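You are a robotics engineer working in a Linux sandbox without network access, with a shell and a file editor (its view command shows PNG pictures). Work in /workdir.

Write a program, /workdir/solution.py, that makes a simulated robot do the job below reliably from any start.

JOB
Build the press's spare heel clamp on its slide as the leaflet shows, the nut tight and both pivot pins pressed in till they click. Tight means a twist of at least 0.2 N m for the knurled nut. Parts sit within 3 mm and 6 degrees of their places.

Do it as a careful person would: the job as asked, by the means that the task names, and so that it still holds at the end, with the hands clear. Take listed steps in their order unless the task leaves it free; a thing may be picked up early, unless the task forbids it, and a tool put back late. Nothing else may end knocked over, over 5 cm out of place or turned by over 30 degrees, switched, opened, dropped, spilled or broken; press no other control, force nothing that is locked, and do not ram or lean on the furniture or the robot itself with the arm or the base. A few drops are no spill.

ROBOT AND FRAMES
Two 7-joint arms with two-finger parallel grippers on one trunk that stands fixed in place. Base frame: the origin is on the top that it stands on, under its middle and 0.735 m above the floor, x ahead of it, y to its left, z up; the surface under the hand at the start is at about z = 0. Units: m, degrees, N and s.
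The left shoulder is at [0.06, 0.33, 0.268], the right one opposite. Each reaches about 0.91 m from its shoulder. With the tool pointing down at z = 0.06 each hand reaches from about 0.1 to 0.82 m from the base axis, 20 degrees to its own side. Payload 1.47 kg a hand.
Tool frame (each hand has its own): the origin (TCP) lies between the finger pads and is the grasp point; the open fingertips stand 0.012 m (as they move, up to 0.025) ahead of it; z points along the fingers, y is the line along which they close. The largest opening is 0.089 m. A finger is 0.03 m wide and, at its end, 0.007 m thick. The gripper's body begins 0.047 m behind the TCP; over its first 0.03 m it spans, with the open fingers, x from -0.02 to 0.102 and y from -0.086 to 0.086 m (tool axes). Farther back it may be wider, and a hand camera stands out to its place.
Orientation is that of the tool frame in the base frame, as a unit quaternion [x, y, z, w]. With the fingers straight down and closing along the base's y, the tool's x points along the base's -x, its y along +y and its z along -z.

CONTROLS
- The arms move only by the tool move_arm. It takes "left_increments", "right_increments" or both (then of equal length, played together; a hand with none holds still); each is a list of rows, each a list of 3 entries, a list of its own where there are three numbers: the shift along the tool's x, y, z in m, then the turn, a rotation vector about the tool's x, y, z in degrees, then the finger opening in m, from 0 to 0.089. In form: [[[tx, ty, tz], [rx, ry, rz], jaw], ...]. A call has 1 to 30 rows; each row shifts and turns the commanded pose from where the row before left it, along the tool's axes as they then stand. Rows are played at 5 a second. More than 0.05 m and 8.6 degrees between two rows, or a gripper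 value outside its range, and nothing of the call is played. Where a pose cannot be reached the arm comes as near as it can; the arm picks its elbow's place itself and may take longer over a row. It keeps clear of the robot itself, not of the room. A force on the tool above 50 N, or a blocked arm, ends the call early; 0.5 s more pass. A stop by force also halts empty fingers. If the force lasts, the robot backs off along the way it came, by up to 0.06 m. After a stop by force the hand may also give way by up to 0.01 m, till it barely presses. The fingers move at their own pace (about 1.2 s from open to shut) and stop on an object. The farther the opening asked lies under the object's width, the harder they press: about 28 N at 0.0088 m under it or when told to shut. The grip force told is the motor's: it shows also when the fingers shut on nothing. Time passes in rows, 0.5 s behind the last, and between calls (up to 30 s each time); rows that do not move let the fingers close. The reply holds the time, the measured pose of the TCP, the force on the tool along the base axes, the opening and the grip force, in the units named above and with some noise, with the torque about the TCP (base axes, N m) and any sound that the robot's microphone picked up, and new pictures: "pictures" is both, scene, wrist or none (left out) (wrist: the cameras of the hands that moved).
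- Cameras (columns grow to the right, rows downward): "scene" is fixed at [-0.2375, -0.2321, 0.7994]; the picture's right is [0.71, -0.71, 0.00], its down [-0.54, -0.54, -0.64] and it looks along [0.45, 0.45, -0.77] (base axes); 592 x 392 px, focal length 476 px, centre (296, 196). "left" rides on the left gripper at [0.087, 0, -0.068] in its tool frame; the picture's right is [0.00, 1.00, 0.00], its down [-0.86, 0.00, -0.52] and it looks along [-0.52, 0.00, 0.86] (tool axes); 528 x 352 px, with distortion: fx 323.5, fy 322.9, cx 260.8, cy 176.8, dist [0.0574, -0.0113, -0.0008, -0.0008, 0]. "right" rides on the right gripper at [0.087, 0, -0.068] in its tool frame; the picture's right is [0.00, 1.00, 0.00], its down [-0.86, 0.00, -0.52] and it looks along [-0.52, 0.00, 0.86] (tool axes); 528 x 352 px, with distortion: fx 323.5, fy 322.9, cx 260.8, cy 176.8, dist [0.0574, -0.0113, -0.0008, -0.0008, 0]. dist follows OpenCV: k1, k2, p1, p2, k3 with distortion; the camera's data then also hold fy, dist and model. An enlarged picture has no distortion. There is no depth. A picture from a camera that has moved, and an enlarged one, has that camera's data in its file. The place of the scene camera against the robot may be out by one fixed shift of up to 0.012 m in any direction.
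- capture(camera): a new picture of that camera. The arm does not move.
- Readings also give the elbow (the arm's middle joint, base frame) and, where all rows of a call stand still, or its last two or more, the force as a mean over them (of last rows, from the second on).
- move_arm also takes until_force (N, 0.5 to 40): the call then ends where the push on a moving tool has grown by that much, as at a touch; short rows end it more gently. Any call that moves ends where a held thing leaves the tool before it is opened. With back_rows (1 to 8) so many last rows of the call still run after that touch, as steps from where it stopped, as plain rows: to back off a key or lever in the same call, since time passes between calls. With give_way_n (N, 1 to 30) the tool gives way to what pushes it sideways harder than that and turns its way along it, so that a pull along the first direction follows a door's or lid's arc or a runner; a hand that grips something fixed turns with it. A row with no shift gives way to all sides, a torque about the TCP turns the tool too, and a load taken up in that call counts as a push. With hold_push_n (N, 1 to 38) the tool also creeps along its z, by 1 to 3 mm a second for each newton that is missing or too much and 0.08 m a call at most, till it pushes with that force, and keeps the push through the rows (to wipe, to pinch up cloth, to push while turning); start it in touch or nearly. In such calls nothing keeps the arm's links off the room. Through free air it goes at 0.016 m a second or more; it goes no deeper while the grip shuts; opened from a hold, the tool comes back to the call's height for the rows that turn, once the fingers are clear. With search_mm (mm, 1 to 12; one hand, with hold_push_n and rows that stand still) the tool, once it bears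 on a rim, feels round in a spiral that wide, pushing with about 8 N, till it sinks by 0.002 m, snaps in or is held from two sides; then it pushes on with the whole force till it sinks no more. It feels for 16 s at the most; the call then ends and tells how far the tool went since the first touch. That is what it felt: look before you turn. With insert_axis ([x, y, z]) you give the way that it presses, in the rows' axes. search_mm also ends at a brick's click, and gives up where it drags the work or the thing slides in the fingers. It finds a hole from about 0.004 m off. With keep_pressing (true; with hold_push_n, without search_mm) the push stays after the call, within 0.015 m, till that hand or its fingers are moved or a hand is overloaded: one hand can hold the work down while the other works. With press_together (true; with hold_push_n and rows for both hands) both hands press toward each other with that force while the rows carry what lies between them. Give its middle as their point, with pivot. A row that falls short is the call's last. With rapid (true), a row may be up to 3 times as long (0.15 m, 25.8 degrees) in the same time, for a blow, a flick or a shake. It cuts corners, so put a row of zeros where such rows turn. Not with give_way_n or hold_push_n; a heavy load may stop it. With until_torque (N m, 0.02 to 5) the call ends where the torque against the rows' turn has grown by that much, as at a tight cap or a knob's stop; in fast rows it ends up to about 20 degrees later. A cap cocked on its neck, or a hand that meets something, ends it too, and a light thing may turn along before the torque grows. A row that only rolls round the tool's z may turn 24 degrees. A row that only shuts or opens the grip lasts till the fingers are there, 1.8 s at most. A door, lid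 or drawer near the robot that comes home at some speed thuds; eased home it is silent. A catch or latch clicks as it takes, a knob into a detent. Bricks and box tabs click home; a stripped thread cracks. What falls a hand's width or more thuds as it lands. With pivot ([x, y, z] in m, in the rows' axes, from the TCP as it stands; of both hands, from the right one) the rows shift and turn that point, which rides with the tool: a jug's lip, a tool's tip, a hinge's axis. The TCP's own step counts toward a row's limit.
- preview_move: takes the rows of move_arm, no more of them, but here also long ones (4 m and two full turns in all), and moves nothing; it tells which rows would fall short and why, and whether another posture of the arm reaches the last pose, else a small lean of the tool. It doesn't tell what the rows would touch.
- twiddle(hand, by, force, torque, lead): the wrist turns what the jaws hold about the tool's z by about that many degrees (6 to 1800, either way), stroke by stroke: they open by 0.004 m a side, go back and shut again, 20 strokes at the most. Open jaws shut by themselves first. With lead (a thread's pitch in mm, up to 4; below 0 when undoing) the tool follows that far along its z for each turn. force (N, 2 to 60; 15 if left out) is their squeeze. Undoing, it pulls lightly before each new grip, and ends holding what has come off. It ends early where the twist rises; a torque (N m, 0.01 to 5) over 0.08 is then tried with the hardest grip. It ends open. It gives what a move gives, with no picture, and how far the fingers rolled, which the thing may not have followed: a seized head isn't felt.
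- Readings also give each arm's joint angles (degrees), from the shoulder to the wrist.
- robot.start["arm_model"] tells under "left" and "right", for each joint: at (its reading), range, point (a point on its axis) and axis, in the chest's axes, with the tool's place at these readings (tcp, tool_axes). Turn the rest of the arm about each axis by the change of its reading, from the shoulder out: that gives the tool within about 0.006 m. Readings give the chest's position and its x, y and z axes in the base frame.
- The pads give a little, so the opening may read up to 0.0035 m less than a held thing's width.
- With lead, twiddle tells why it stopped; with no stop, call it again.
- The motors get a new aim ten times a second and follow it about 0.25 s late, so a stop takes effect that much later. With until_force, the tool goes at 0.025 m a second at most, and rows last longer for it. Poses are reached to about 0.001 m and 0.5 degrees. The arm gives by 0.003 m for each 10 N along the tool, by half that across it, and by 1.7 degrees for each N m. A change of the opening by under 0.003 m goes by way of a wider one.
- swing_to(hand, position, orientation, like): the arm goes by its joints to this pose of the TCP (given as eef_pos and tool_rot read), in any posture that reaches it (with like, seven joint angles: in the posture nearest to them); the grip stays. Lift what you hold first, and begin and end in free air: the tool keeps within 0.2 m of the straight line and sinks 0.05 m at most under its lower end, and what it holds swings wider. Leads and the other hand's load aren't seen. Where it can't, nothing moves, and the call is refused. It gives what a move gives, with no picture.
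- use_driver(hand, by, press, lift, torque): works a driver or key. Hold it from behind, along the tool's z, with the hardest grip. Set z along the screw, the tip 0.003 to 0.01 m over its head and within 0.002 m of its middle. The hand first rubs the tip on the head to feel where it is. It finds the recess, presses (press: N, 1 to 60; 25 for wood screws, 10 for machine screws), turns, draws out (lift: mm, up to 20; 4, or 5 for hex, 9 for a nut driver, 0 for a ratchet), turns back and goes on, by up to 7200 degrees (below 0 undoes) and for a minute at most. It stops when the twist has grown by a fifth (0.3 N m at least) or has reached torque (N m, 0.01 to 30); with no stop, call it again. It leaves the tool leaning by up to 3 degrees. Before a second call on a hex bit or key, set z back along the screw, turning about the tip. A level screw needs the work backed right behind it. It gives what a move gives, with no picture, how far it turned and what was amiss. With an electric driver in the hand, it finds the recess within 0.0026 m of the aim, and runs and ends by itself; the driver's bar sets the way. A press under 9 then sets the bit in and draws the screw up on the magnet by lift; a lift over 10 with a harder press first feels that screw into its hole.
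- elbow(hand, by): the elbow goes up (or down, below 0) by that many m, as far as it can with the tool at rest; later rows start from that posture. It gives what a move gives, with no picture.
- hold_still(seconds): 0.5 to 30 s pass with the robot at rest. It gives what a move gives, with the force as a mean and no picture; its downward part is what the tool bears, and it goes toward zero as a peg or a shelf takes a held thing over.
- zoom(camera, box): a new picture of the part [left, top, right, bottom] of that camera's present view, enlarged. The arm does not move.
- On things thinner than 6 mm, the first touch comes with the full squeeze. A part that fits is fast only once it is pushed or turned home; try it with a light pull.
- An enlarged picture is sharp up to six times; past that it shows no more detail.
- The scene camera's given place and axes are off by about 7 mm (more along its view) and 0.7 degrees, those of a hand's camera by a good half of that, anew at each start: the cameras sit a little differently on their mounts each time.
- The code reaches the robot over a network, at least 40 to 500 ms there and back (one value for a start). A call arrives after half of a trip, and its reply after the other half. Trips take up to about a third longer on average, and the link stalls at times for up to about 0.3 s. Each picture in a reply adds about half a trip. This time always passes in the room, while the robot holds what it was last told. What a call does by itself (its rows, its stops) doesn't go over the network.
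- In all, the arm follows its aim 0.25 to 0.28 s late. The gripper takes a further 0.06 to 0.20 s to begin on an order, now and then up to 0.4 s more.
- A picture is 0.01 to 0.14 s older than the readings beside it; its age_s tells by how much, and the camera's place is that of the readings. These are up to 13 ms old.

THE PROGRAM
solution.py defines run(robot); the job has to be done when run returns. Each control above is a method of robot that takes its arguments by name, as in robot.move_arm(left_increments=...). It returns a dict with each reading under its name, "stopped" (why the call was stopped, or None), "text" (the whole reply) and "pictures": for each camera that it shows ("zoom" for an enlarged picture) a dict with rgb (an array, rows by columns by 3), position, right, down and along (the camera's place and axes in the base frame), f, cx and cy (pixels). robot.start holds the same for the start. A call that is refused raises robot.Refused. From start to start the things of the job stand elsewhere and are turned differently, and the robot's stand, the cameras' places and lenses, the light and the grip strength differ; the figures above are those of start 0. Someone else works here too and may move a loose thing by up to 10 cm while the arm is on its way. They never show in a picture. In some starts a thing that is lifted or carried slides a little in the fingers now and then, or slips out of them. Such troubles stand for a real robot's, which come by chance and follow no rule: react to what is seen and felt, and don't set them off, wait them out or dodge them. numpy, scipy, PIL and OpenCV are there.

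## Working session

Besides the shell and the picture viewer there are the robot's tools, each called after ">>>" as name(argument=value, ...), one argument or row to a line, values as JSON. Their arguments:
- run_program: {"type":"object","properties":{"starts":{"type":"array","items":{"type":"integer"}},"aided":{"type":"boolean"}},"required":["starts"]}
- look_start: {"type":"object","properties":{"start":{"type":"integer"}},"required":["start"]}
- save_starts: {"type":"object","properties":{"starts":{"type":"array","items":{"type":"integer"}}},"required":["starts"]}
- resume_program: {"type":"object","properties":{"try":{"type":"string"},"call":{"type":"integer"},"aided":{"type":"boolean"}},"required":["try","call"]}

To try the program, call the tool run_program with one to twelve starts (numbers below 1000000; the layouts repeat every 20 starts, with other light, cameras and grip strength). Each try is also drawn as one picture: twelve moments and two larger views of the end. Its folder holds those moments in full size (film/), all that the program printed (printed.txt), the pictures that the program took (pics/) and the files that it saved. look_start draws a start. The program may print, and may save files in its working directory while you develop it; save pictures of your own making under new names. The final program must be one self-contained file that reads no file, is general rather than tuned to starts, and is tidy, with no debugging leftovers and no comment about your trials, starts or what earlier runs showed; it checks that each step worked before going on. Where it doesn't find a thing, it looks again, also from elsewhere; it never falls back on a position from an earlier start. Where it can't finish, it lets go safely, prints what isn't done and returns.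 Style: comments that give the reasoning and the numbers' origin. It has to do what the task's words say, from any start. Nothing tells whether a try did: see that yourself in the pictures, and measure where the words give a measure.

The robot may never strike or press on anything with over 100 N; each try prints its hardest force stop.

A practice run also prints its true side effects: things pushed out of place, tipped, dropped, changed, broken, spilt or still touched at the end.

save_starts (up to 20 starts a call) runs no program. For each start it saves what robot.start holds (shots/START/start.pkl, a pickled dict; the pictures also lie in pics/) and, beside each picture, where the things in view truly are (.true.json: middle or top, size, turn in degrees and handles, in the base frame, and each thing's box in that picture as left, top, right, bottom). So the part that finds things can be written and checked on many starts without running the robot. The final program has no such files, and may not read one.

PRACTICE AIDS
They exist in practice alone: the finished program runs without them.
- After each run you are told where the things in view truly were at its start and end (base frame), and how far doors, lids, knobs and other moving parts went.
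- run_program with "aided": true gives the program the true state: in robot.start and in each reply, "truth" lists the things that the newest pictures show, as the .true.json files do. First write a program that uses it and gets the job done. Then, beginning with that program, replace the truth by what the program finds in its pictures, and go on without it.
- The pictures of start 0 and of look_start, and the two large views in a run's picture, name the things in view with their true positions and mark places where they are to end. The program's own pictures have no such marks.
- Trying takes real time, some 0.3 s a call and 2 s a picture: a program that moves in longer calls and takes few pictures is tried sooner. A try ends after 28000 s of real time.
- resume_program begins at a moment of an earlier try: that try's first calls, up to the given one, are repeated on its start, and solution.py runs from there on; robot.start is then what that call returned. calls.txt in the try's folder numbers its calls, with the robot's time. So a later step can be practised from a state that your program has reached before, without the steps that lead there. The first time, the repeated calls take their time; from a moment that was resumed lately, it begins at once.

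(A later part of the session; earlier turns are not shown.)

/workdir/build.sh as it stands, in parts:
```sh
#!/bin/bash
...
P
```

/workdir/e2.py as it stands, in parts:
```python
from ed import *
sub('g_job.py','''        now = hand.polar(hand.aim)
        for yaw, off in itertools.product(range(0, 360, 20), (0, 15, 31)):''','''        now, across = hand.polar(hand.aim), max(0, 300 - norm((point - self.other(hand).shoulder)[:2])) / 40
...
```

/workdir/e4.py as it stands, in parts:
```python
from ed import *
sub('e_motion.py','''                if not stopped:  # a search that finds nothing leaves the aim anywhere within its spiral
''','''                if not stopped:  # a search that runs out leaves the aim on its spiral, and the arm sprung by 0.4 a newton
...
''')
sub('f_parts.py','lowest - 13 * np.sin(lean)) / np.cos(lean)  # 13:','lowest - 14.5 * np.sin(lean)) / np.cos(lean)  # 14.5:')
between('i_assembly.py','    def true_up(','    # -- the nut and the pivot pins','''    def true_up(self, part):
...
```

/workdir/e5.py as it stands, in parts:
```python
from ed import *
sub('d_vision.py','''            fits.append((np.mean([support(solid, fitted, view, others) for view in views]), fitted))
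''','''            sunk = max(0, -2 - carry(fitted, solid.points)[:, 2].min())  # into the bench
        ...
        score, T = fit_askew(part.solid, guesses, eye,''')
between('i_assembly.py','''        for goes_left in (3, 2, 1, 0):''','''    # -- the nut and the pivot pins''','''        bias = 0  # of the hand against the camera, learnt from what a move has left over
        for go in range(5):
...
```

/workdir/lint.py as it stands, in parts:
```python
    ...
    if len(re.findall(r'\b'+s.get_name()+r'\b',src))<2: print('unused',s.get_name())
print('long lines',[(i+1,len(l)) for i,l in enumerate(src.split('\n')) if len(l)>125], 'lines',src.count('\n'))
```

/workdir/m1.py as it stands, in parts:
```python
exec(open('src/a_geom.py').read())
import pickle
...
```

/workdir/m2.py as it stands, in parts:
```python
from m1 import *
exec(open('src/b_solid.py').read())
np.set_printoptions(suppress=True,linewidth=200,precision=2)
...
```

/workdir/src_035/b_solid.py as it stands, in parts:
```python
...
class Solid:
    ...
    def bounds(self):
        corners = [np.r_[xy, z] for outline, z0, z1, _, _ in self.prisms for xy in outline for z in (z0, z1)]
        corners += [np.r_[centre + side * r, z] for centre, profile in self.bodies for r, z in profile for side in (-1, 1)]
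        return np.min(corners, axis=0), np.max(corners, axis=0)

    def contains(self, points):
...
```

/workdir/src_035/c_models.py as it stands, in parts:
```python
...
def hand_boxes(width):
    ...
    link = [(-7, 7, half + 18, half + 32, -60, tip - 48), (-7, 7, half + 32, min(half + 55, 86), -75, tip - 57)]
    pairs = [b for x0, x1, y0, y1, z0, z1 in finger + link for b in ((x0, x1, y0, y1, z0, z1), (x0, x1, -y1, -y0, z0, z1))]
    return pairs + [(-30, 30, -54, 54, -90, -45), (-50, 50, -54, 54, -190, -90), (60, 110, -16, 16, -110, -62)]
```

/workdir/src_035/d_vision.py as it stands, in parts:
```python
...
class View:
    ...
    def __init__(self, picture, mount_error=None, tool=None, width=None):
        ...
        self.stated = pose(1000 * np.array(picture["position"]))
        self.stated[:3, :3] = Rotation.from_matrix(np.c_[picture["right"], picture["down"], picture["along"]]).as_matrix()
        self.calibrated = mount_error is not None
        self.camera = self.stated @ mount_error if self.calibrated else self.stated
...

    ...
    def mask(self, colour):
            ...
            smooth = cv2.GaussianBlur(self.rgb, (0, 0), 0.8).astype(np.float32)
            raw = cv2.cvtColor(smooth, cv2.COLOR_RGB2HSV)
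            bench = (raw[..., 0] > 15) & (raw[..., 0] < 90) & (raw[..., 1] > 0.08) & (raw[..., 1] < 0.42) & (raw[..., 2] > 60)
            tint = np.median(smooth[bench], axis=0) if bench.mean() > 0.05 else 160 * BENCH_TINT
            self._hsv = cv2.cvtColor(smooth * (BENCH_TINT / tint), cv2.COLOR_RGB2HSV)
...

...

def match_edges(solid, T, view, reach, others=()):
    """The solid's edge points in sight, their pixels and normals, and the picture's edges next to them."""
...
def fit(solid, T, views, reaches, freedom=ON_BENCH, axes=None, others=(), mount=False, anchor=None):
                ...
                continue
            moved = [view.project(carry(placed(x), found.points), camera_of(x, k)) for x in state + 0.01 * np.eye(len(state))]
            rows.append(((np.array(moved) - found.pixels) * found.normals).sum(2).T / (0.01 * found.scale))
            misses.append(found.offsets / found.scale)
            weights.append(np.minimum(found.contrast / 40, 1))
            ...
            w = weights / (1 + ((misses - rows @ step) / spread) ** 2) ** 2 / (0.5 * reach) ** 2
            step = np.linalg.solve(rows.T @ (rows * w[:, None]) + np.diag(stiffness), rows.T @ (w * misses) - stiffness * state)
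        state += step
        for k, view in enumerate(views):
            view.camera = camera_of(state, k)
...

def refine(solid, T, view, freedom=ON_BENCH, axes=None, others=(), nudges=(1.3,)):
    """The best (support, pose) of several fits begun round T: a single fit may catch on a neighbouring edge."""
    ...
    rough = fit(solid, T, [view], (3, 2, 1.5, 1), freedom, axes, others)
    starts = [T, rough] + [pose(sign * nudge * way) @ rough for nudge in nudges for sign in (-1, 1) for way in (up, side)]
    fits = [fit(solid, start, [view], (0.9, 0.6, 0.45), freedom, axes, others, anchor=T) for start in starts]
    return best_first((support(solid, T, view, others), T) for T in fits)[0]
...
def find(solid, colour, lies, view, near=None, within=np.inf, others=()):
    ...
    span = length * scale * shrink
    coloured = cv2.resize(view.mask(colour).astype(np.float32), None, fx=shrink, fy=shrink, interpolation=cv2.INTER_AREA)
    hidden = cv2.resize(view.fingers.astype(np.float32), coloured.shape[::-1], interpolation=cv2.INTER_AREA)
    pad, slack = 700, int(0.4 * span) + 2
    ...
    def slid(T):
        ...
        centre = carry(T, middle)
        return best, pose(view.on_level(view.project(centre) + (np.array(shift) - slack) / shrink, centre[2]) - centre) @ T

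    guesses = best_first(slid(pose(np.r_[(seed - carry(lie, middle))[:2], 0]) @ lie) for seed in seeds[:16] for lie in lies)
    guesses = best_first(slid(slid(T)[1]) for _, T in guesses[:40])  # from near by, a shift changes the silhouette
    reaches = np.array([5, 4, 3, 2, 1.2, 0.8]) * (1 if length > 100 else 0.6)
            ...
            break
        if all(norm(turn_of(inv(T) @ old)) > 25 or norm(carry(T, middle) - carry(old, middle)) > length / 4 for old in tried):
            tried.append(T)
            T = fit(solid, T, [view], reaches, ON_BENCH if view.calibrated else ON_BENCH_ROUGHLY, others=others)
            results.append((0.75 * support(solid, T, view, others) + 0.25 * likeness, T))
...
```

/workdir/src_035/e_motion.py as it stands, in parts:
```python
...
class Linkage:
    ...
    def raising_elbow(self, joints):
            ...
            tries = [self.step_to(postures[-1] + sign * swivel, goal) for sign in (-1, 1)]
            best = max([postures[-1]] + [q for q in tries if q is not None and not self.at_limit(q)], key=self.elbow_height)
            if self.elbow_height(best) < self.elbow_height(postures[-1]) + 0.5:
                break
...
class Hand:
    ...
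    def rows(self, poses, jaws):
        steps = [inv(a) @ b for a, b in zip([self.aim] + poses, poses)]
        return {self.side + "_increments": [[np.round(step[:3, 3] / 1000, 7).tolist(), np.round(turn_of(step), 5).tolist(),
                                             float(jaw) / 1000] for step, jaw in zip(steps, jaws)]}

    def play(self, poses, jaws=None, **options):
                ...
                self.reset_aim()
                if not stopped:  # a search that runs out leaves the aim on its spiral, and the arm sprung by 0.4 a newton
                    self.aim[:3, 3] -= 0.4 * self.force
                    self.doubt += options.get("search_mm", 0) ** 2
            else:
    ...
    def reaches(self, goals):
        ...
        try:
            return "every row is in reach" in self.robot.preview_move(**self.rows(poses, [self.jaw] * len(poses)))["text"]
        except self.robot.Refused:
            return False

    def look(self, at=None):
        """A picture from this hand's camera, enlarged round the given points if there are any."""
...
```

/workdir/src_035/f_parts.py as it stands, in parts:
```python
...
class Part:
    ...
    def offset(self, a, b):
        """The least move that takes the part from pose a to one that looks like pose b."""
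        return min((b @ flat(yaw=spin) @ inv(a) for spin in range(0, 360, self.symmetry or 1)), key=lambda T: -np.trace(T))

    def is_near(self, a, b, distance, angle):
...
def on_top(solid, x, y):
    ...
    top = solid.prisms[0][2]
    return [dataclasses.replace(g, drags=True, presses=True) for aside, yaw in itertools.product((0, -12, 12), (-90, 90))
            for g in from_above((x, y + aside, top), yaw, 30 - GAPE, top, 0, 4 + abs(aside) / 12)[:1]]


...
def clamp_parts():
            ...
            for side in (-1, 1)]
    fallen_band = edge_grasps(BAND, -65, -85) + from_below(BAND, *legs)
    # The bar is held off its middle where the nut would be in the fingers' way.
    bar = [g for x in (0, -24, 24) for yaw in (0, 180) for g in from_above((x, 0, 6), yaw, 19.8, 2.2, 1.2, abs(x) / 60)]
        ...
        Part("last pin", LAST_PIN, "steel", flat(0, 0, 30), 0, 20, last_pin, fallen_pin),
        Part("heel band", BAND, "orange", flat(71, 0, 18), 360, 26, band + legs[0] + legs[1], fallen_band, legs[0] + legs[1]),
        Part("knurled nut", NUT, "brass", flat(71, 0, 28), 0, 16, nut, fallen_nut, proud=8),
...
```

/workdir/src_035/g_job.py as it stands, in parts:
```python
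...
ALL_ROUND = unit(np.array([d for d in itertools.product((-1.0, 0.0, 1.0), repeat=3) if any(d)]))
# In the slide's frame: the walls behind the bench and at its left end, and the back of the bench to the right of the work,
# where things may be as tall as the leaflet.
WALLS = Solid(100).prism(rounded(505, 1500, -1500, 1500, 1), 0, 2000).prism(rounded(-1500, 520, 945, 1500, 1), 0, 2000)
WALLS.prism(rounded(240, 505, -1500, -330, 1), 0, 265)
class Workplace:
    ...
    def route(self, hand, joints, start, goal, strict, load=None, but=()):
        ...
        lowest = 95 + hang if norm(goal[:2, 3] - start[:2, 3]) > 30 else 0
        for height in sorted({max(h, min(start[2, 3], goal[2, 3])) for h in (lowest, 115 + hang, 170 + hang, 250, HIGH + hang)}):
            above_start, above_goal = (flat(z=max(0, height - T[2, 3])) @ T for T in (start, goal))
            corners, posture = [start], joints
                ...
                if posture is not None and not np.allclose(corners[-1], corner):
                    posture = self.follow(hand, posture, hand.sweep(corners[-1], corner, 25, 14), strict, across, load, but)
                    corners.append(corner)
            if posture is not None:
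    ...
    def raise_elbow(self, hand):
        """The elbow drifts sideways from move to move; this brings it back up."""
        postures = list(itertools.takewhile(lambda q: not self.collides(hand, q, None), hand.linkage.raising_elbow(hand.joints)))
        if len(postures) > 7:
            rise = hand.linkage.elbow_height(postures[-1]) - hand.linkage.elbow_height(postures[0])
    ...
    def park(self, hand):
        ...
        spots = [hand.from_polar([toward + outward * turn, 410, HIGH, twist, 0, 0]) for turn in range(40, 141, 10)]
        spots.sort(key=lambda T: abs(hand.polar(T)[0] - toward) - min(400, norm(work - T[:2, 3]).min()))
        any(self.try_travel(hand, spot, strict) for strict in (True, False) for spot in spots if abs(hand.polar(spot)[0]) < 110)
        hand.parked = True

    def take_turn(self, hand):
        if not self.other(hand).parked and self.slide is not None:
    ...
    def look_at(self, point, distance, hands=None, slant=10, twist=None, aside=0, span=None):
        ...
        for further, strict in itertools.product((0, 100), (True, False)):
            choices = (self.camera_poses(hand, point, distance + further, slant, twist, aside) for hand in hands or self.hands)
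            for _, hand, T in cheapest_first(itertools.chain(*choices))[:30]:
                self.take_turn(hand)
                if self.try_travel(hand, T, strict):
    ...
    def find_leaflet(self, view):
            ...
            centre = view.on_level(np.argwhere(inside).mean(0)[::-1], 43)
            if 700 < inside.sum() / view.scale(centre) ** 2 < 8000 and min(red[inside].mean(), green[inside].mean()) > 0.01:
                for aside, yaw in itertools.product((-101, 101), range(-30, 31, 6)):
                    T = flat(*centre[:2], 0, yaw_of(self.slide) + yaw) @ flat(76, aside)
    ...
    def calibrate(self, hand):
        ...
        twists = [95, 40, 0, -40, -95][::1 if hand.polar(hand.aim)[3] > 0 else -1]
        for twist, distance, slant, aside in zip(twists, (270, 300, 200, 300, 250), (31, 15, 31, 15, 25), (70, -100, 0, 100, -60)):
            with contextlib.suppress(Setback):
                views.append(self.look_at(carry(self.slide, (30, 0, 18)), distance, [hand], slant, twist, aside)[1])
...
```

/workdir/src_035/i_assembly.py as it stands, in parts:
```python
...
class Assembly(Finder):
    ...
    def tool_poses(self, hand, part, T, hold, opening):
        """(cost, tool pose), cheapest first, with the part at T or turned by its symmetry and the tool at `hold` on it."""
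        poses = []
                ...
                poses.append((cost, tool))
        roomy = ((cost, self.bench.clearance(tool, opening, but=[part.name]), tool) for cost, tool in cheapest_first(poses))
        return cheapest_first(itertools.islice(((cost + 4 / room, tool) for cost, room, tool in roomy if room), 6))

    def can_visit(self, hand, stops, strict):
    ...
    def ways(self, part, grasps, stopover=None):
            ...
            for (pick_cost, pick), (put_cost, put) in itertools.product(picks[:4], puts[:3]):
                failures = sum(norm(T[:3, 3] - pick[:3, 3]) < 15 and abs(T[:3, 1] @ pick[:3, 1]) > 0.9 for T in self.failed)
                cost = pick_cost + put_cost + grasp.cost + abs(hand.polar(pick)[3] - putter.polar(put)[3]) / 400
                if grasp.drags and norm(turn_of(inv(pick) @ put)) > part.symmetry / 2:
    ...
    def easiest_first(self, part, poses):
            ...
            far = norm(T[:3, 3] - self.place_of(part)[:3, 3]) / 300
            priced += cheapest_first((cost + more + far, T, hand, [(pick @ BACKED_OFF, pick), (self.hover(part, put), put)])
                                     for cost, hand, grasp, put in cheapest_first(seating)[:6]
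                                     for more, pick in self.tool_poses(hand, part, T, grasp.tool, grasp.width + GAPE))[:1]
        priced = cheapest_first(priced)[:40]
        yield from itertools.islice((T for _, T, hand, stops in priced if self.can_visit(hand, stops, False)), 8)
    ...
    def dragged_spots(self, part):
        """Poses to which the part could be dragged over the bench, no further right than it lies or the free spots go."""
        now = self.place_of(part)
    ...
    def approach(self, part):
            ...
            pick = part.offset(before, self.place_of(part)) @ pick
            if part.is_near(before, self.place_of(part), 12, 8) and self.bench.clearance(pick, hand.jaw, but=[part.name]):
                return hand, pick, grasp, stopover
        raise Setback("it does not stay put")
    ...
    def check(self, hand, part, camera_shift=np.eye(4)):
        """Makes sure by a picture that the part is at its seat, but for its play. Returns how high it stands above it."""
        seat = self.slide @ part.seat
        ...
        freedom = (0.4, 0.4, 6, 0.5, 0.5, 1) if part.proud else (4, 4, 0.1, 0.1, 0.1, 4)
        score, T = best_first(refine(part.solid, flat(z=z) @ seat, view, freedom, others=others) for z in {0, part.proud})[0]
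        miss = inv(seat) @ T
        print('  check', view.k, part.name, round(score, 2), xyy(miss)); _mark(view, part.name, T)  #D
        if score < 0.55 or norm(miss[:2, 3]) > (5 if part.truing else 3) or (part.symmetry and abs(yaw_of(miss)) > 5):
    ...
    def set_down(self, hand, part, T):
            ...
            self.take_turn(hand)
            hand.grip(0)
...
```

```bash
cd /workdir && cp -r src src_036 && cat > tidy1.py <<'EOF'
from ed import sub
s=open('src/a_geom.py').read()
doc='''"""Builds the spare heel clamp on its slide, in the leaflet's order.

Ring, last pin, band, nut (tightened), both arms, both pivot pins (pressed till they click), tie bar.

Every part has a small solid model whose edges are fitted to the hand cameras' pictures: just before it is taken,
since it may have been moved; in the jaws, since it may slide; and on its seat, to check the step. The same models
keep the arms off the things on the bench. A step that goes wrong raises Setback; the part is then looked for and
the step is tried again.

Units: mm, degrees and N (the robot's metres are converted in View, Linkage and Hand). Poses are 4 x 4 matrices,
in the base frame unless said otherwise.
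"""

'''
open('src/a_geom.py','w').write(doc+s)
sub('b_solid.py','''        corners += [np.r_[centre + side * r, z] for centre, profile in self.bodies for r, z in profile for side in (-1, 1)]
''','''        corners += [np.r_[centre + side * r, z]
                    for centre, profile in self.bodies for r, z in profile for side in (-1, 1)]
''')
sub('c_models.py','''    pairs = [b for x0, x1, y0, y1, z0, z1 in finger + link for b in ((x0, x1, y0, y1, z0, z1), (x0, x1, -y1, -y0, z0, z1))]
''','''    pairs = [box for x0, x1, y0, y1, z0, z1 in finger + link
             for box in ((x0, x1, y0, y1, z0, z1), (x0, x1, -y1, -y0, z0, z1))]
''')
sub('d_vision.py','''        self.stated[:3, :3] = Rotation.from_matrix(np.c_[picture["right"], picture["down"], picture["along"]]).as_matrix()
''','''        axes = np.c_[picture["right"], picture["down"], picture["along"]]
        self.stated[:3, :3] = Rotation.from_matrix(axes).as_matrix()
''')
sub('d_vision.py','''            raw = cv2.cvtColor(smooth, cv2.COLOR_RGB2HSV)
            bench = (raw[..., 0] > 15) & (raw[..., 0] < 90) & (raw[..., 1] > 0.08) & (raw[..., 1] < 0.42) & (raw[..., 2] > 60)
''','''            h, s, v = cv2.split(cv2.cvtColor(smooth, cv2.COLOR_RGB2HSV))
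            bench = (h > 15) & (h < 90) & (s > 0.08) & (s < 0.42) & (v > 60)
''')
sub('d_vision.py','''            moved = [view.project(carry(placed(x), found.points), camera_of(x, k)) for x in state + 0.01 * np.eye(len(state))]
''','''            moved = [view.project(carry(placed(x), found.points), camera_of(x, k))
                     for x in state + 0.01 * np.eye(len(state))]
''')
sub('d_vision.py','''            step = np.linalg.solve(rows.T @ (rows * w[:, None]) + np.diag(stiffness), rows.T @ (w * misses) - stiffness * state)
''','''            step = np.linalg.solve(rows.T @ (rows * w[:, None]) + np.diag(stiffness),
                                   rows.T @ (w * misses) - stiffness * state)
''')
sub('d_vision.py','''    starts = [T, rough] + [pose(sign * nudge * way) @ rough for nudge in nudges for sign in (-1, 1) for way in (up, side)]
''','''    starts = [T, rough] + [pose(nudge * way) @ rough for nudge in (-1.3, 1.3) for way in (up, side)]
''')
sub('d_vision.py',''', others=(), nudges=(1.3,)):''',''', others=()):''')
sub('d_vision.py','''    coloured = cv2.resize(view.mask(colour).astype(np.float32), None, fx=shrink, fy=shrink, interpolation=cv2.INTER_AREA)
    hidden = cv2.resize(view.fingers.astype(np.float32), coloured''','''    coloured = cv2.resize(np.float32(view.mask(colour)), None, fx=shrink, fy=shrink, interpolation=cv2.INTER_AREA)
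    hidden = cv2.resize(np.float32(view.fingers), coloured''')
sub('d_vision.py','''        return best, pose(view.on_level(view.project(centre) + (np.array(shift) - slack) / shrink, centre[2]) - centre) @ T
''','''        moved = view.on_level(view.project(centre) + (np.array(shift) - slack) / shrink, centre[2])
        return best, pose(moved - centre) @ T
''')
sub('d_vision.py','''    guesses = best_first(slid(pose(np.r_[(seed - carry(lie, middle))[:2], 0]) @ lie) for seed in seeds[:16] for lie in lies)
''','''    guesses = best_first(slid(flat(*(seed - carry(lie, middle))[:2]) @ lie) for seed in seeds[:16] for lie in lies)
''')
sub('d_vision.py','''        if all(norm(turn_of(inv(T) @ old)) > 25 or norm(carry(T, middle) - carry(old, middle)) > length / 4 for old in tried):
''','''        if all(norm(turn_of(inv(T) @ old)) > 25 or norm(carry(T, middle) - carry(old, middle)) > length / 4
               for old in tried):
''')
sub('e_motion.py','''            best = max([postures[-1]] + [q for q in tries if q is not None and not self.at_limit(q)], key=self.elbow_height)
''','''            tries = [q for q in tries if q is not None and not self.at_limit(q)]
            best = max([postures[-1]] + tries, key=self.elbow_height)
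''')
sub('e_motion.py','''        return {self.side + "_increments": [[np.round(step[:3, 3] / 1000, 7).tolist(), np.round(turn_of(step), 5).tolist(),
                                             float(jaw) / 1000] for step, jaw in zip(steps, jaws)]}
''','''        rows = [[np.round(step[:3, 3] / 1000, 7).tolist(), np.round(turn_of(step), 5).tolist(), float(jaw) / 1000]
                for step, jaw in zip(steps, jaws)]
        return {self.side + "_increments": rows}
''')
sub('e_motion.py','''                if not stopped:  # a search that runs out leaves the aim on its spiral, and the arm sprung by 0.4 a newton
''','''                if not stopped:
                    # A search that runs out leaves the aim on its spiral, and the arm sprung by 0.4 a newton.
''')
sub('e_motion.py','''        try:
            return "every row is in reach" in self.robot.preview_move(**self.rows(poses, [self.jaw] * len(poses)))["text"]
        except self.robot.Refused:
            return False
''','''        try:
            reply = self.robot.preview_move(**self.rows(poses, [self.jaw] * len(poses)))
        except self.robot.Refused:
            return False
        return "every row is in reach" in reply["text"]
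''')
sub('f_parts.py','''        return min((b @ flat(yaw=spin) @ inv(a) for spin in range(0, 360, self.symmetry or 1)), key=lambda T: -np.trace(T))
''','''        return max((b @ flat(yaw=spin) @ inv(a) for spin in range(0, 360, self.symmetry or 1)), key=np.trace)
''')
sub('f_parts.py','''    return [dataclasses.replace(g, drags=True, presses=True) for aside, yaw in itertools.product((0, -12, 12), (-90, 90))
''','''    return [dataclasses.replace(g, drags=True, presses=True)
            for aside, yaw in itertools.product((0, -12, 12), (-90, 90))
''')
sub('f_parts.py','''    fallen_band = edge_grasps(BAND, -65, -85) + from_below(BAND, *legs)
''','''    by_leg, fallen_band = legs[0] + legs[1], edge_grasps(BAND, -65, -85) + from_below(BAND, *legs)
''')
sub('f_parts.py','''band + legs[0] + legs[1], fallen_band, legs[0] + legs[1]),''','''band + by_leg, fallen_band, by_leg),''')
sub('g_job.py','''# In the slide's frame: the walls behind the bench and at its left end, and the back of the bench to the right of the work,
# where things may be as tall as the leaflet.
''','''# In the slide's frame: the walls behind the bench and at its left end, and the back of the bench to the right of the
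# work, where things may be as tall as the leaflet.
''')
sub('g_job.py','''        for height in sorted({max(h, min(start[2, 3], goal[2, 3])) for h in (lowest, 115 + hang, 170 + hang, 250, HIGH + hang)}):
''','''        heights = (lowest, 115 + hang, 170 + hang, 250, HIGH + hang)
        for height in sorted({max(h, min(start[2, 3], goal[2, 3])) for h in heights}):
''')
sub('g_job.py','''                    posture = self.follow(hand, posture, hand.sweep(corners[-1], corner, 25, 14), strict, across, load, but)
''','''                    poses = hand.sweep(corners[-1], corner, 25, 14)
                    posture = self.follow(hand, posture, poses, strict, across, load, but)
''')
sub('g_job.py','''        postures = list(itertools.takewhile(lambda q: not self.collides(hand, q, None), hand.linkage.raising_elbow(hand.joints)))
''','''        postures = hand.linkage.raising_elbow(hand.joints)
        postures = list(itertools.takewhile(lambda q: not self.collides(hand, q, None), postures))
''')
sub('g_job.py','''        spots.sort(key=lambda T: abs(hand.polar(T)[0] - toward) - min(400, norm(work - T[:2, 3]).min()))
        any(self.try_travel(hand, spot, strict) for strict in (True, False) for spot in spots if abs(hand.polar(spot)[0]) < 110)
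''','''        spots.sort(key=lambda T: abs(hand.polar(T)[0] - toward) - min(400, norm(work - T[:2, 3]).min()))
        for strict, spot in itertools.product((True, False), spots):
            if abs(hand.polar(spot)[0]) < 110 and self.try_travel(hand, spot, strict):
                break
''')
sub('g_job.py','''            choices = (self.camera_poses(hand, point, distance + further, slant, twist, aside) for hand in hands or self.hands)
''','''            choices = (self.camera_poses(hand, point, distance + further, slant, twist, aside)
                       for hand in hands or self.hands)
''')
sub('g_job.py','''            if 700 < inside.sum() / view.scale(centre) ** 2 < 8000 and min(red[inside].mean(), green[inside].mean()) > 0.01:
''','''            area = inside.sum() / view.scale(centre) ** 2
            if 700 < area < 8000 and min(red[inside].mean(), green[inside].mean()) > 0.01:
''')
sub('g_job.py','''        for twist, distance, slant, aside in zip(twists, (270, 300, 200, 300, 250), (31, 15, 31, 15, 25), (70, -100, 0, 100, -60)):
''','''        distances, slants, asides = (270, 300, 200, 300, 250), (31, 15, 31, 15, 25), (70, -100, 0, 100, -60)
        for twist, distance, slant, aside in zip(twists, distances, slants, asides):
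''')
sub('i_assembly.py','''"""(cost, tool pose), cheapest first, with the part at T or turned by its symmetry and the tool at `hold` on it."""''',
'''"""(cost, tool pose), cheapest first: the tool at `hold` on the part, which is at T but for its symmetry."""''')
sub('i_assembly.py','''        roomy = ((cost, self.bench.clearance(tool, opening, but=[part.name]), tool) for cost, tool in cheapest_first(poses))
''','''        roomy = ((cost, self.bench.clearance(tool, opening, but=[part.name]), tool)
                 for cost, tool in cheapest_first(poses))
''')
sub('i_assembly.py','''abs(T[:3, 1] @ pick[:3, 1]) > 0.9 for T in self.failed)''','''abs(T[:3, 1] @ pick[:3, 1]) > 0.9
                               for T in self.failed)''')
sub('i_assembly.py','''            priced += cheapest_first((cost + more + far, T, hand, [(pick @ BACKED_OFF, pick), (self.hover(part, put), put)])
                                     for cost, hand, grasp, put in cheapest_first(seating)[:6]
                                     for more, pick in self.tool_poses(hand, part, T, grasp.tool, grasp.width + GAPE))[:1]
''','''            ways = ((cost + more + far, T, hand, [(pick @ BACKED_OFF, pick), (self.hover(part, put), put)])
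                    for cost, hand, grasp, put in cheapest_first(seating)[:6]
                    for more, pick in self.tool_poses(hand, part, T, grasp.tool, grasp.width + GAPE))
            priced += cheapest_first(ways)[:1]
''')
sub('i_assembly.py','''"""Poses to which the part could be dragged over the bench, no further right than it lies or the free spots go."""''',
'''"""Poses to which the part could be dragged, no further right than it lies or the free spots go."""''')
sub('i_assembly.py','''            if part.is_near(before, self.place_of(part), 12, 8) and self.bench.clearance(pick, hand.jaw, but=[part.name]):
''','''            stayed = part.is_near(before, self.place_of(part), 12, 8)
            if stayed and self.bench.clearance(pick, hand.jaw, but=[part.name]):
''')
sub('i_assembly.py','''"""Makes sure by a picture that the part is at its seat, but for its play. Returns how high it stands above it."""''',
'''"""Makes sure by a picture that the part is at its seat, but for its play. Returns its height above it."""''')
sub('i_assembly.py','''        score, T = best_first(refine(part.solid, flat(z=z) @ seat, view, freedom, others=others) for z in {0, part.proud})[0]
''','''        score, T = best_first(refine(part.solid, flat(z=z) @ seat, view, freedom, others=others)
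                              for z in {0, part.proud})[0]
''')
sub('i_assembly.py','''            hand.grip(0)
            hand.play(slow[1:], until_torque=0.4)  # the hardest grip slips at about this twist; the stop guards the thread
''','''            hand.grip(0)  # the hardest grip slips at a twist of about 0.4; the stop guards the thread
            hand.play(slow[1:], until_torque=0.4)
''')
sub('i_assembly.py','''                choices.append((cost + abs(pitch) / 5 + 2 * hand.parked, hand, [(flat(z=part.proud + 15) @ tool, tool)]))
''','''                stops = [(flat(z=part.proud + 15) @ tool, tool)]
                choices.append((cost + abs(pitch) / 5 + 2 * hand.parked, hand, stops))
''')
EOF
grep -n "nudges" src/*.py; python3 tidy1.py && sed -i 's/len(l)>125/len(l)>120/' lint.py && ./build.sh && python3 lint.py; python3 -m pyflakes solution.py 2>&1 | head; grep -n -i "start [0-9]\|run [0-9]\|tried\|trial\|earlier\|debug\|TODO" solution.py
```

```text
src/d_vision.py:172:def refine(solid, T, view, freedom=ON_BENCH, axes=None, others=(), nudges=(1.3,)):
src/d_vision.py:178:    starts = [T, rough] + [pose(sign * nudge * way) @ rough for nudge in nudges for sign in (-1, 1) for way in (up, side)]
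long lines [] lines 1890
python3.13: No module named pyflakes
8:the step is tried again.
541:    tried, results = [], []
543:        if likeness < max(0.3, 0.6 * guesses[0][0]) or len(tried) == 8:
546:               for old in tried):
547:            tried.append(T)
578:    """A step did not go as planned; it may be tried again."""
1830:        """One step of the leaflet, tried again after setbacks till the same one keeps coming back."""
```

```bash
cd /workdir && ./build.sh dev && cp -r src src_037
```

```text
(no output)
```

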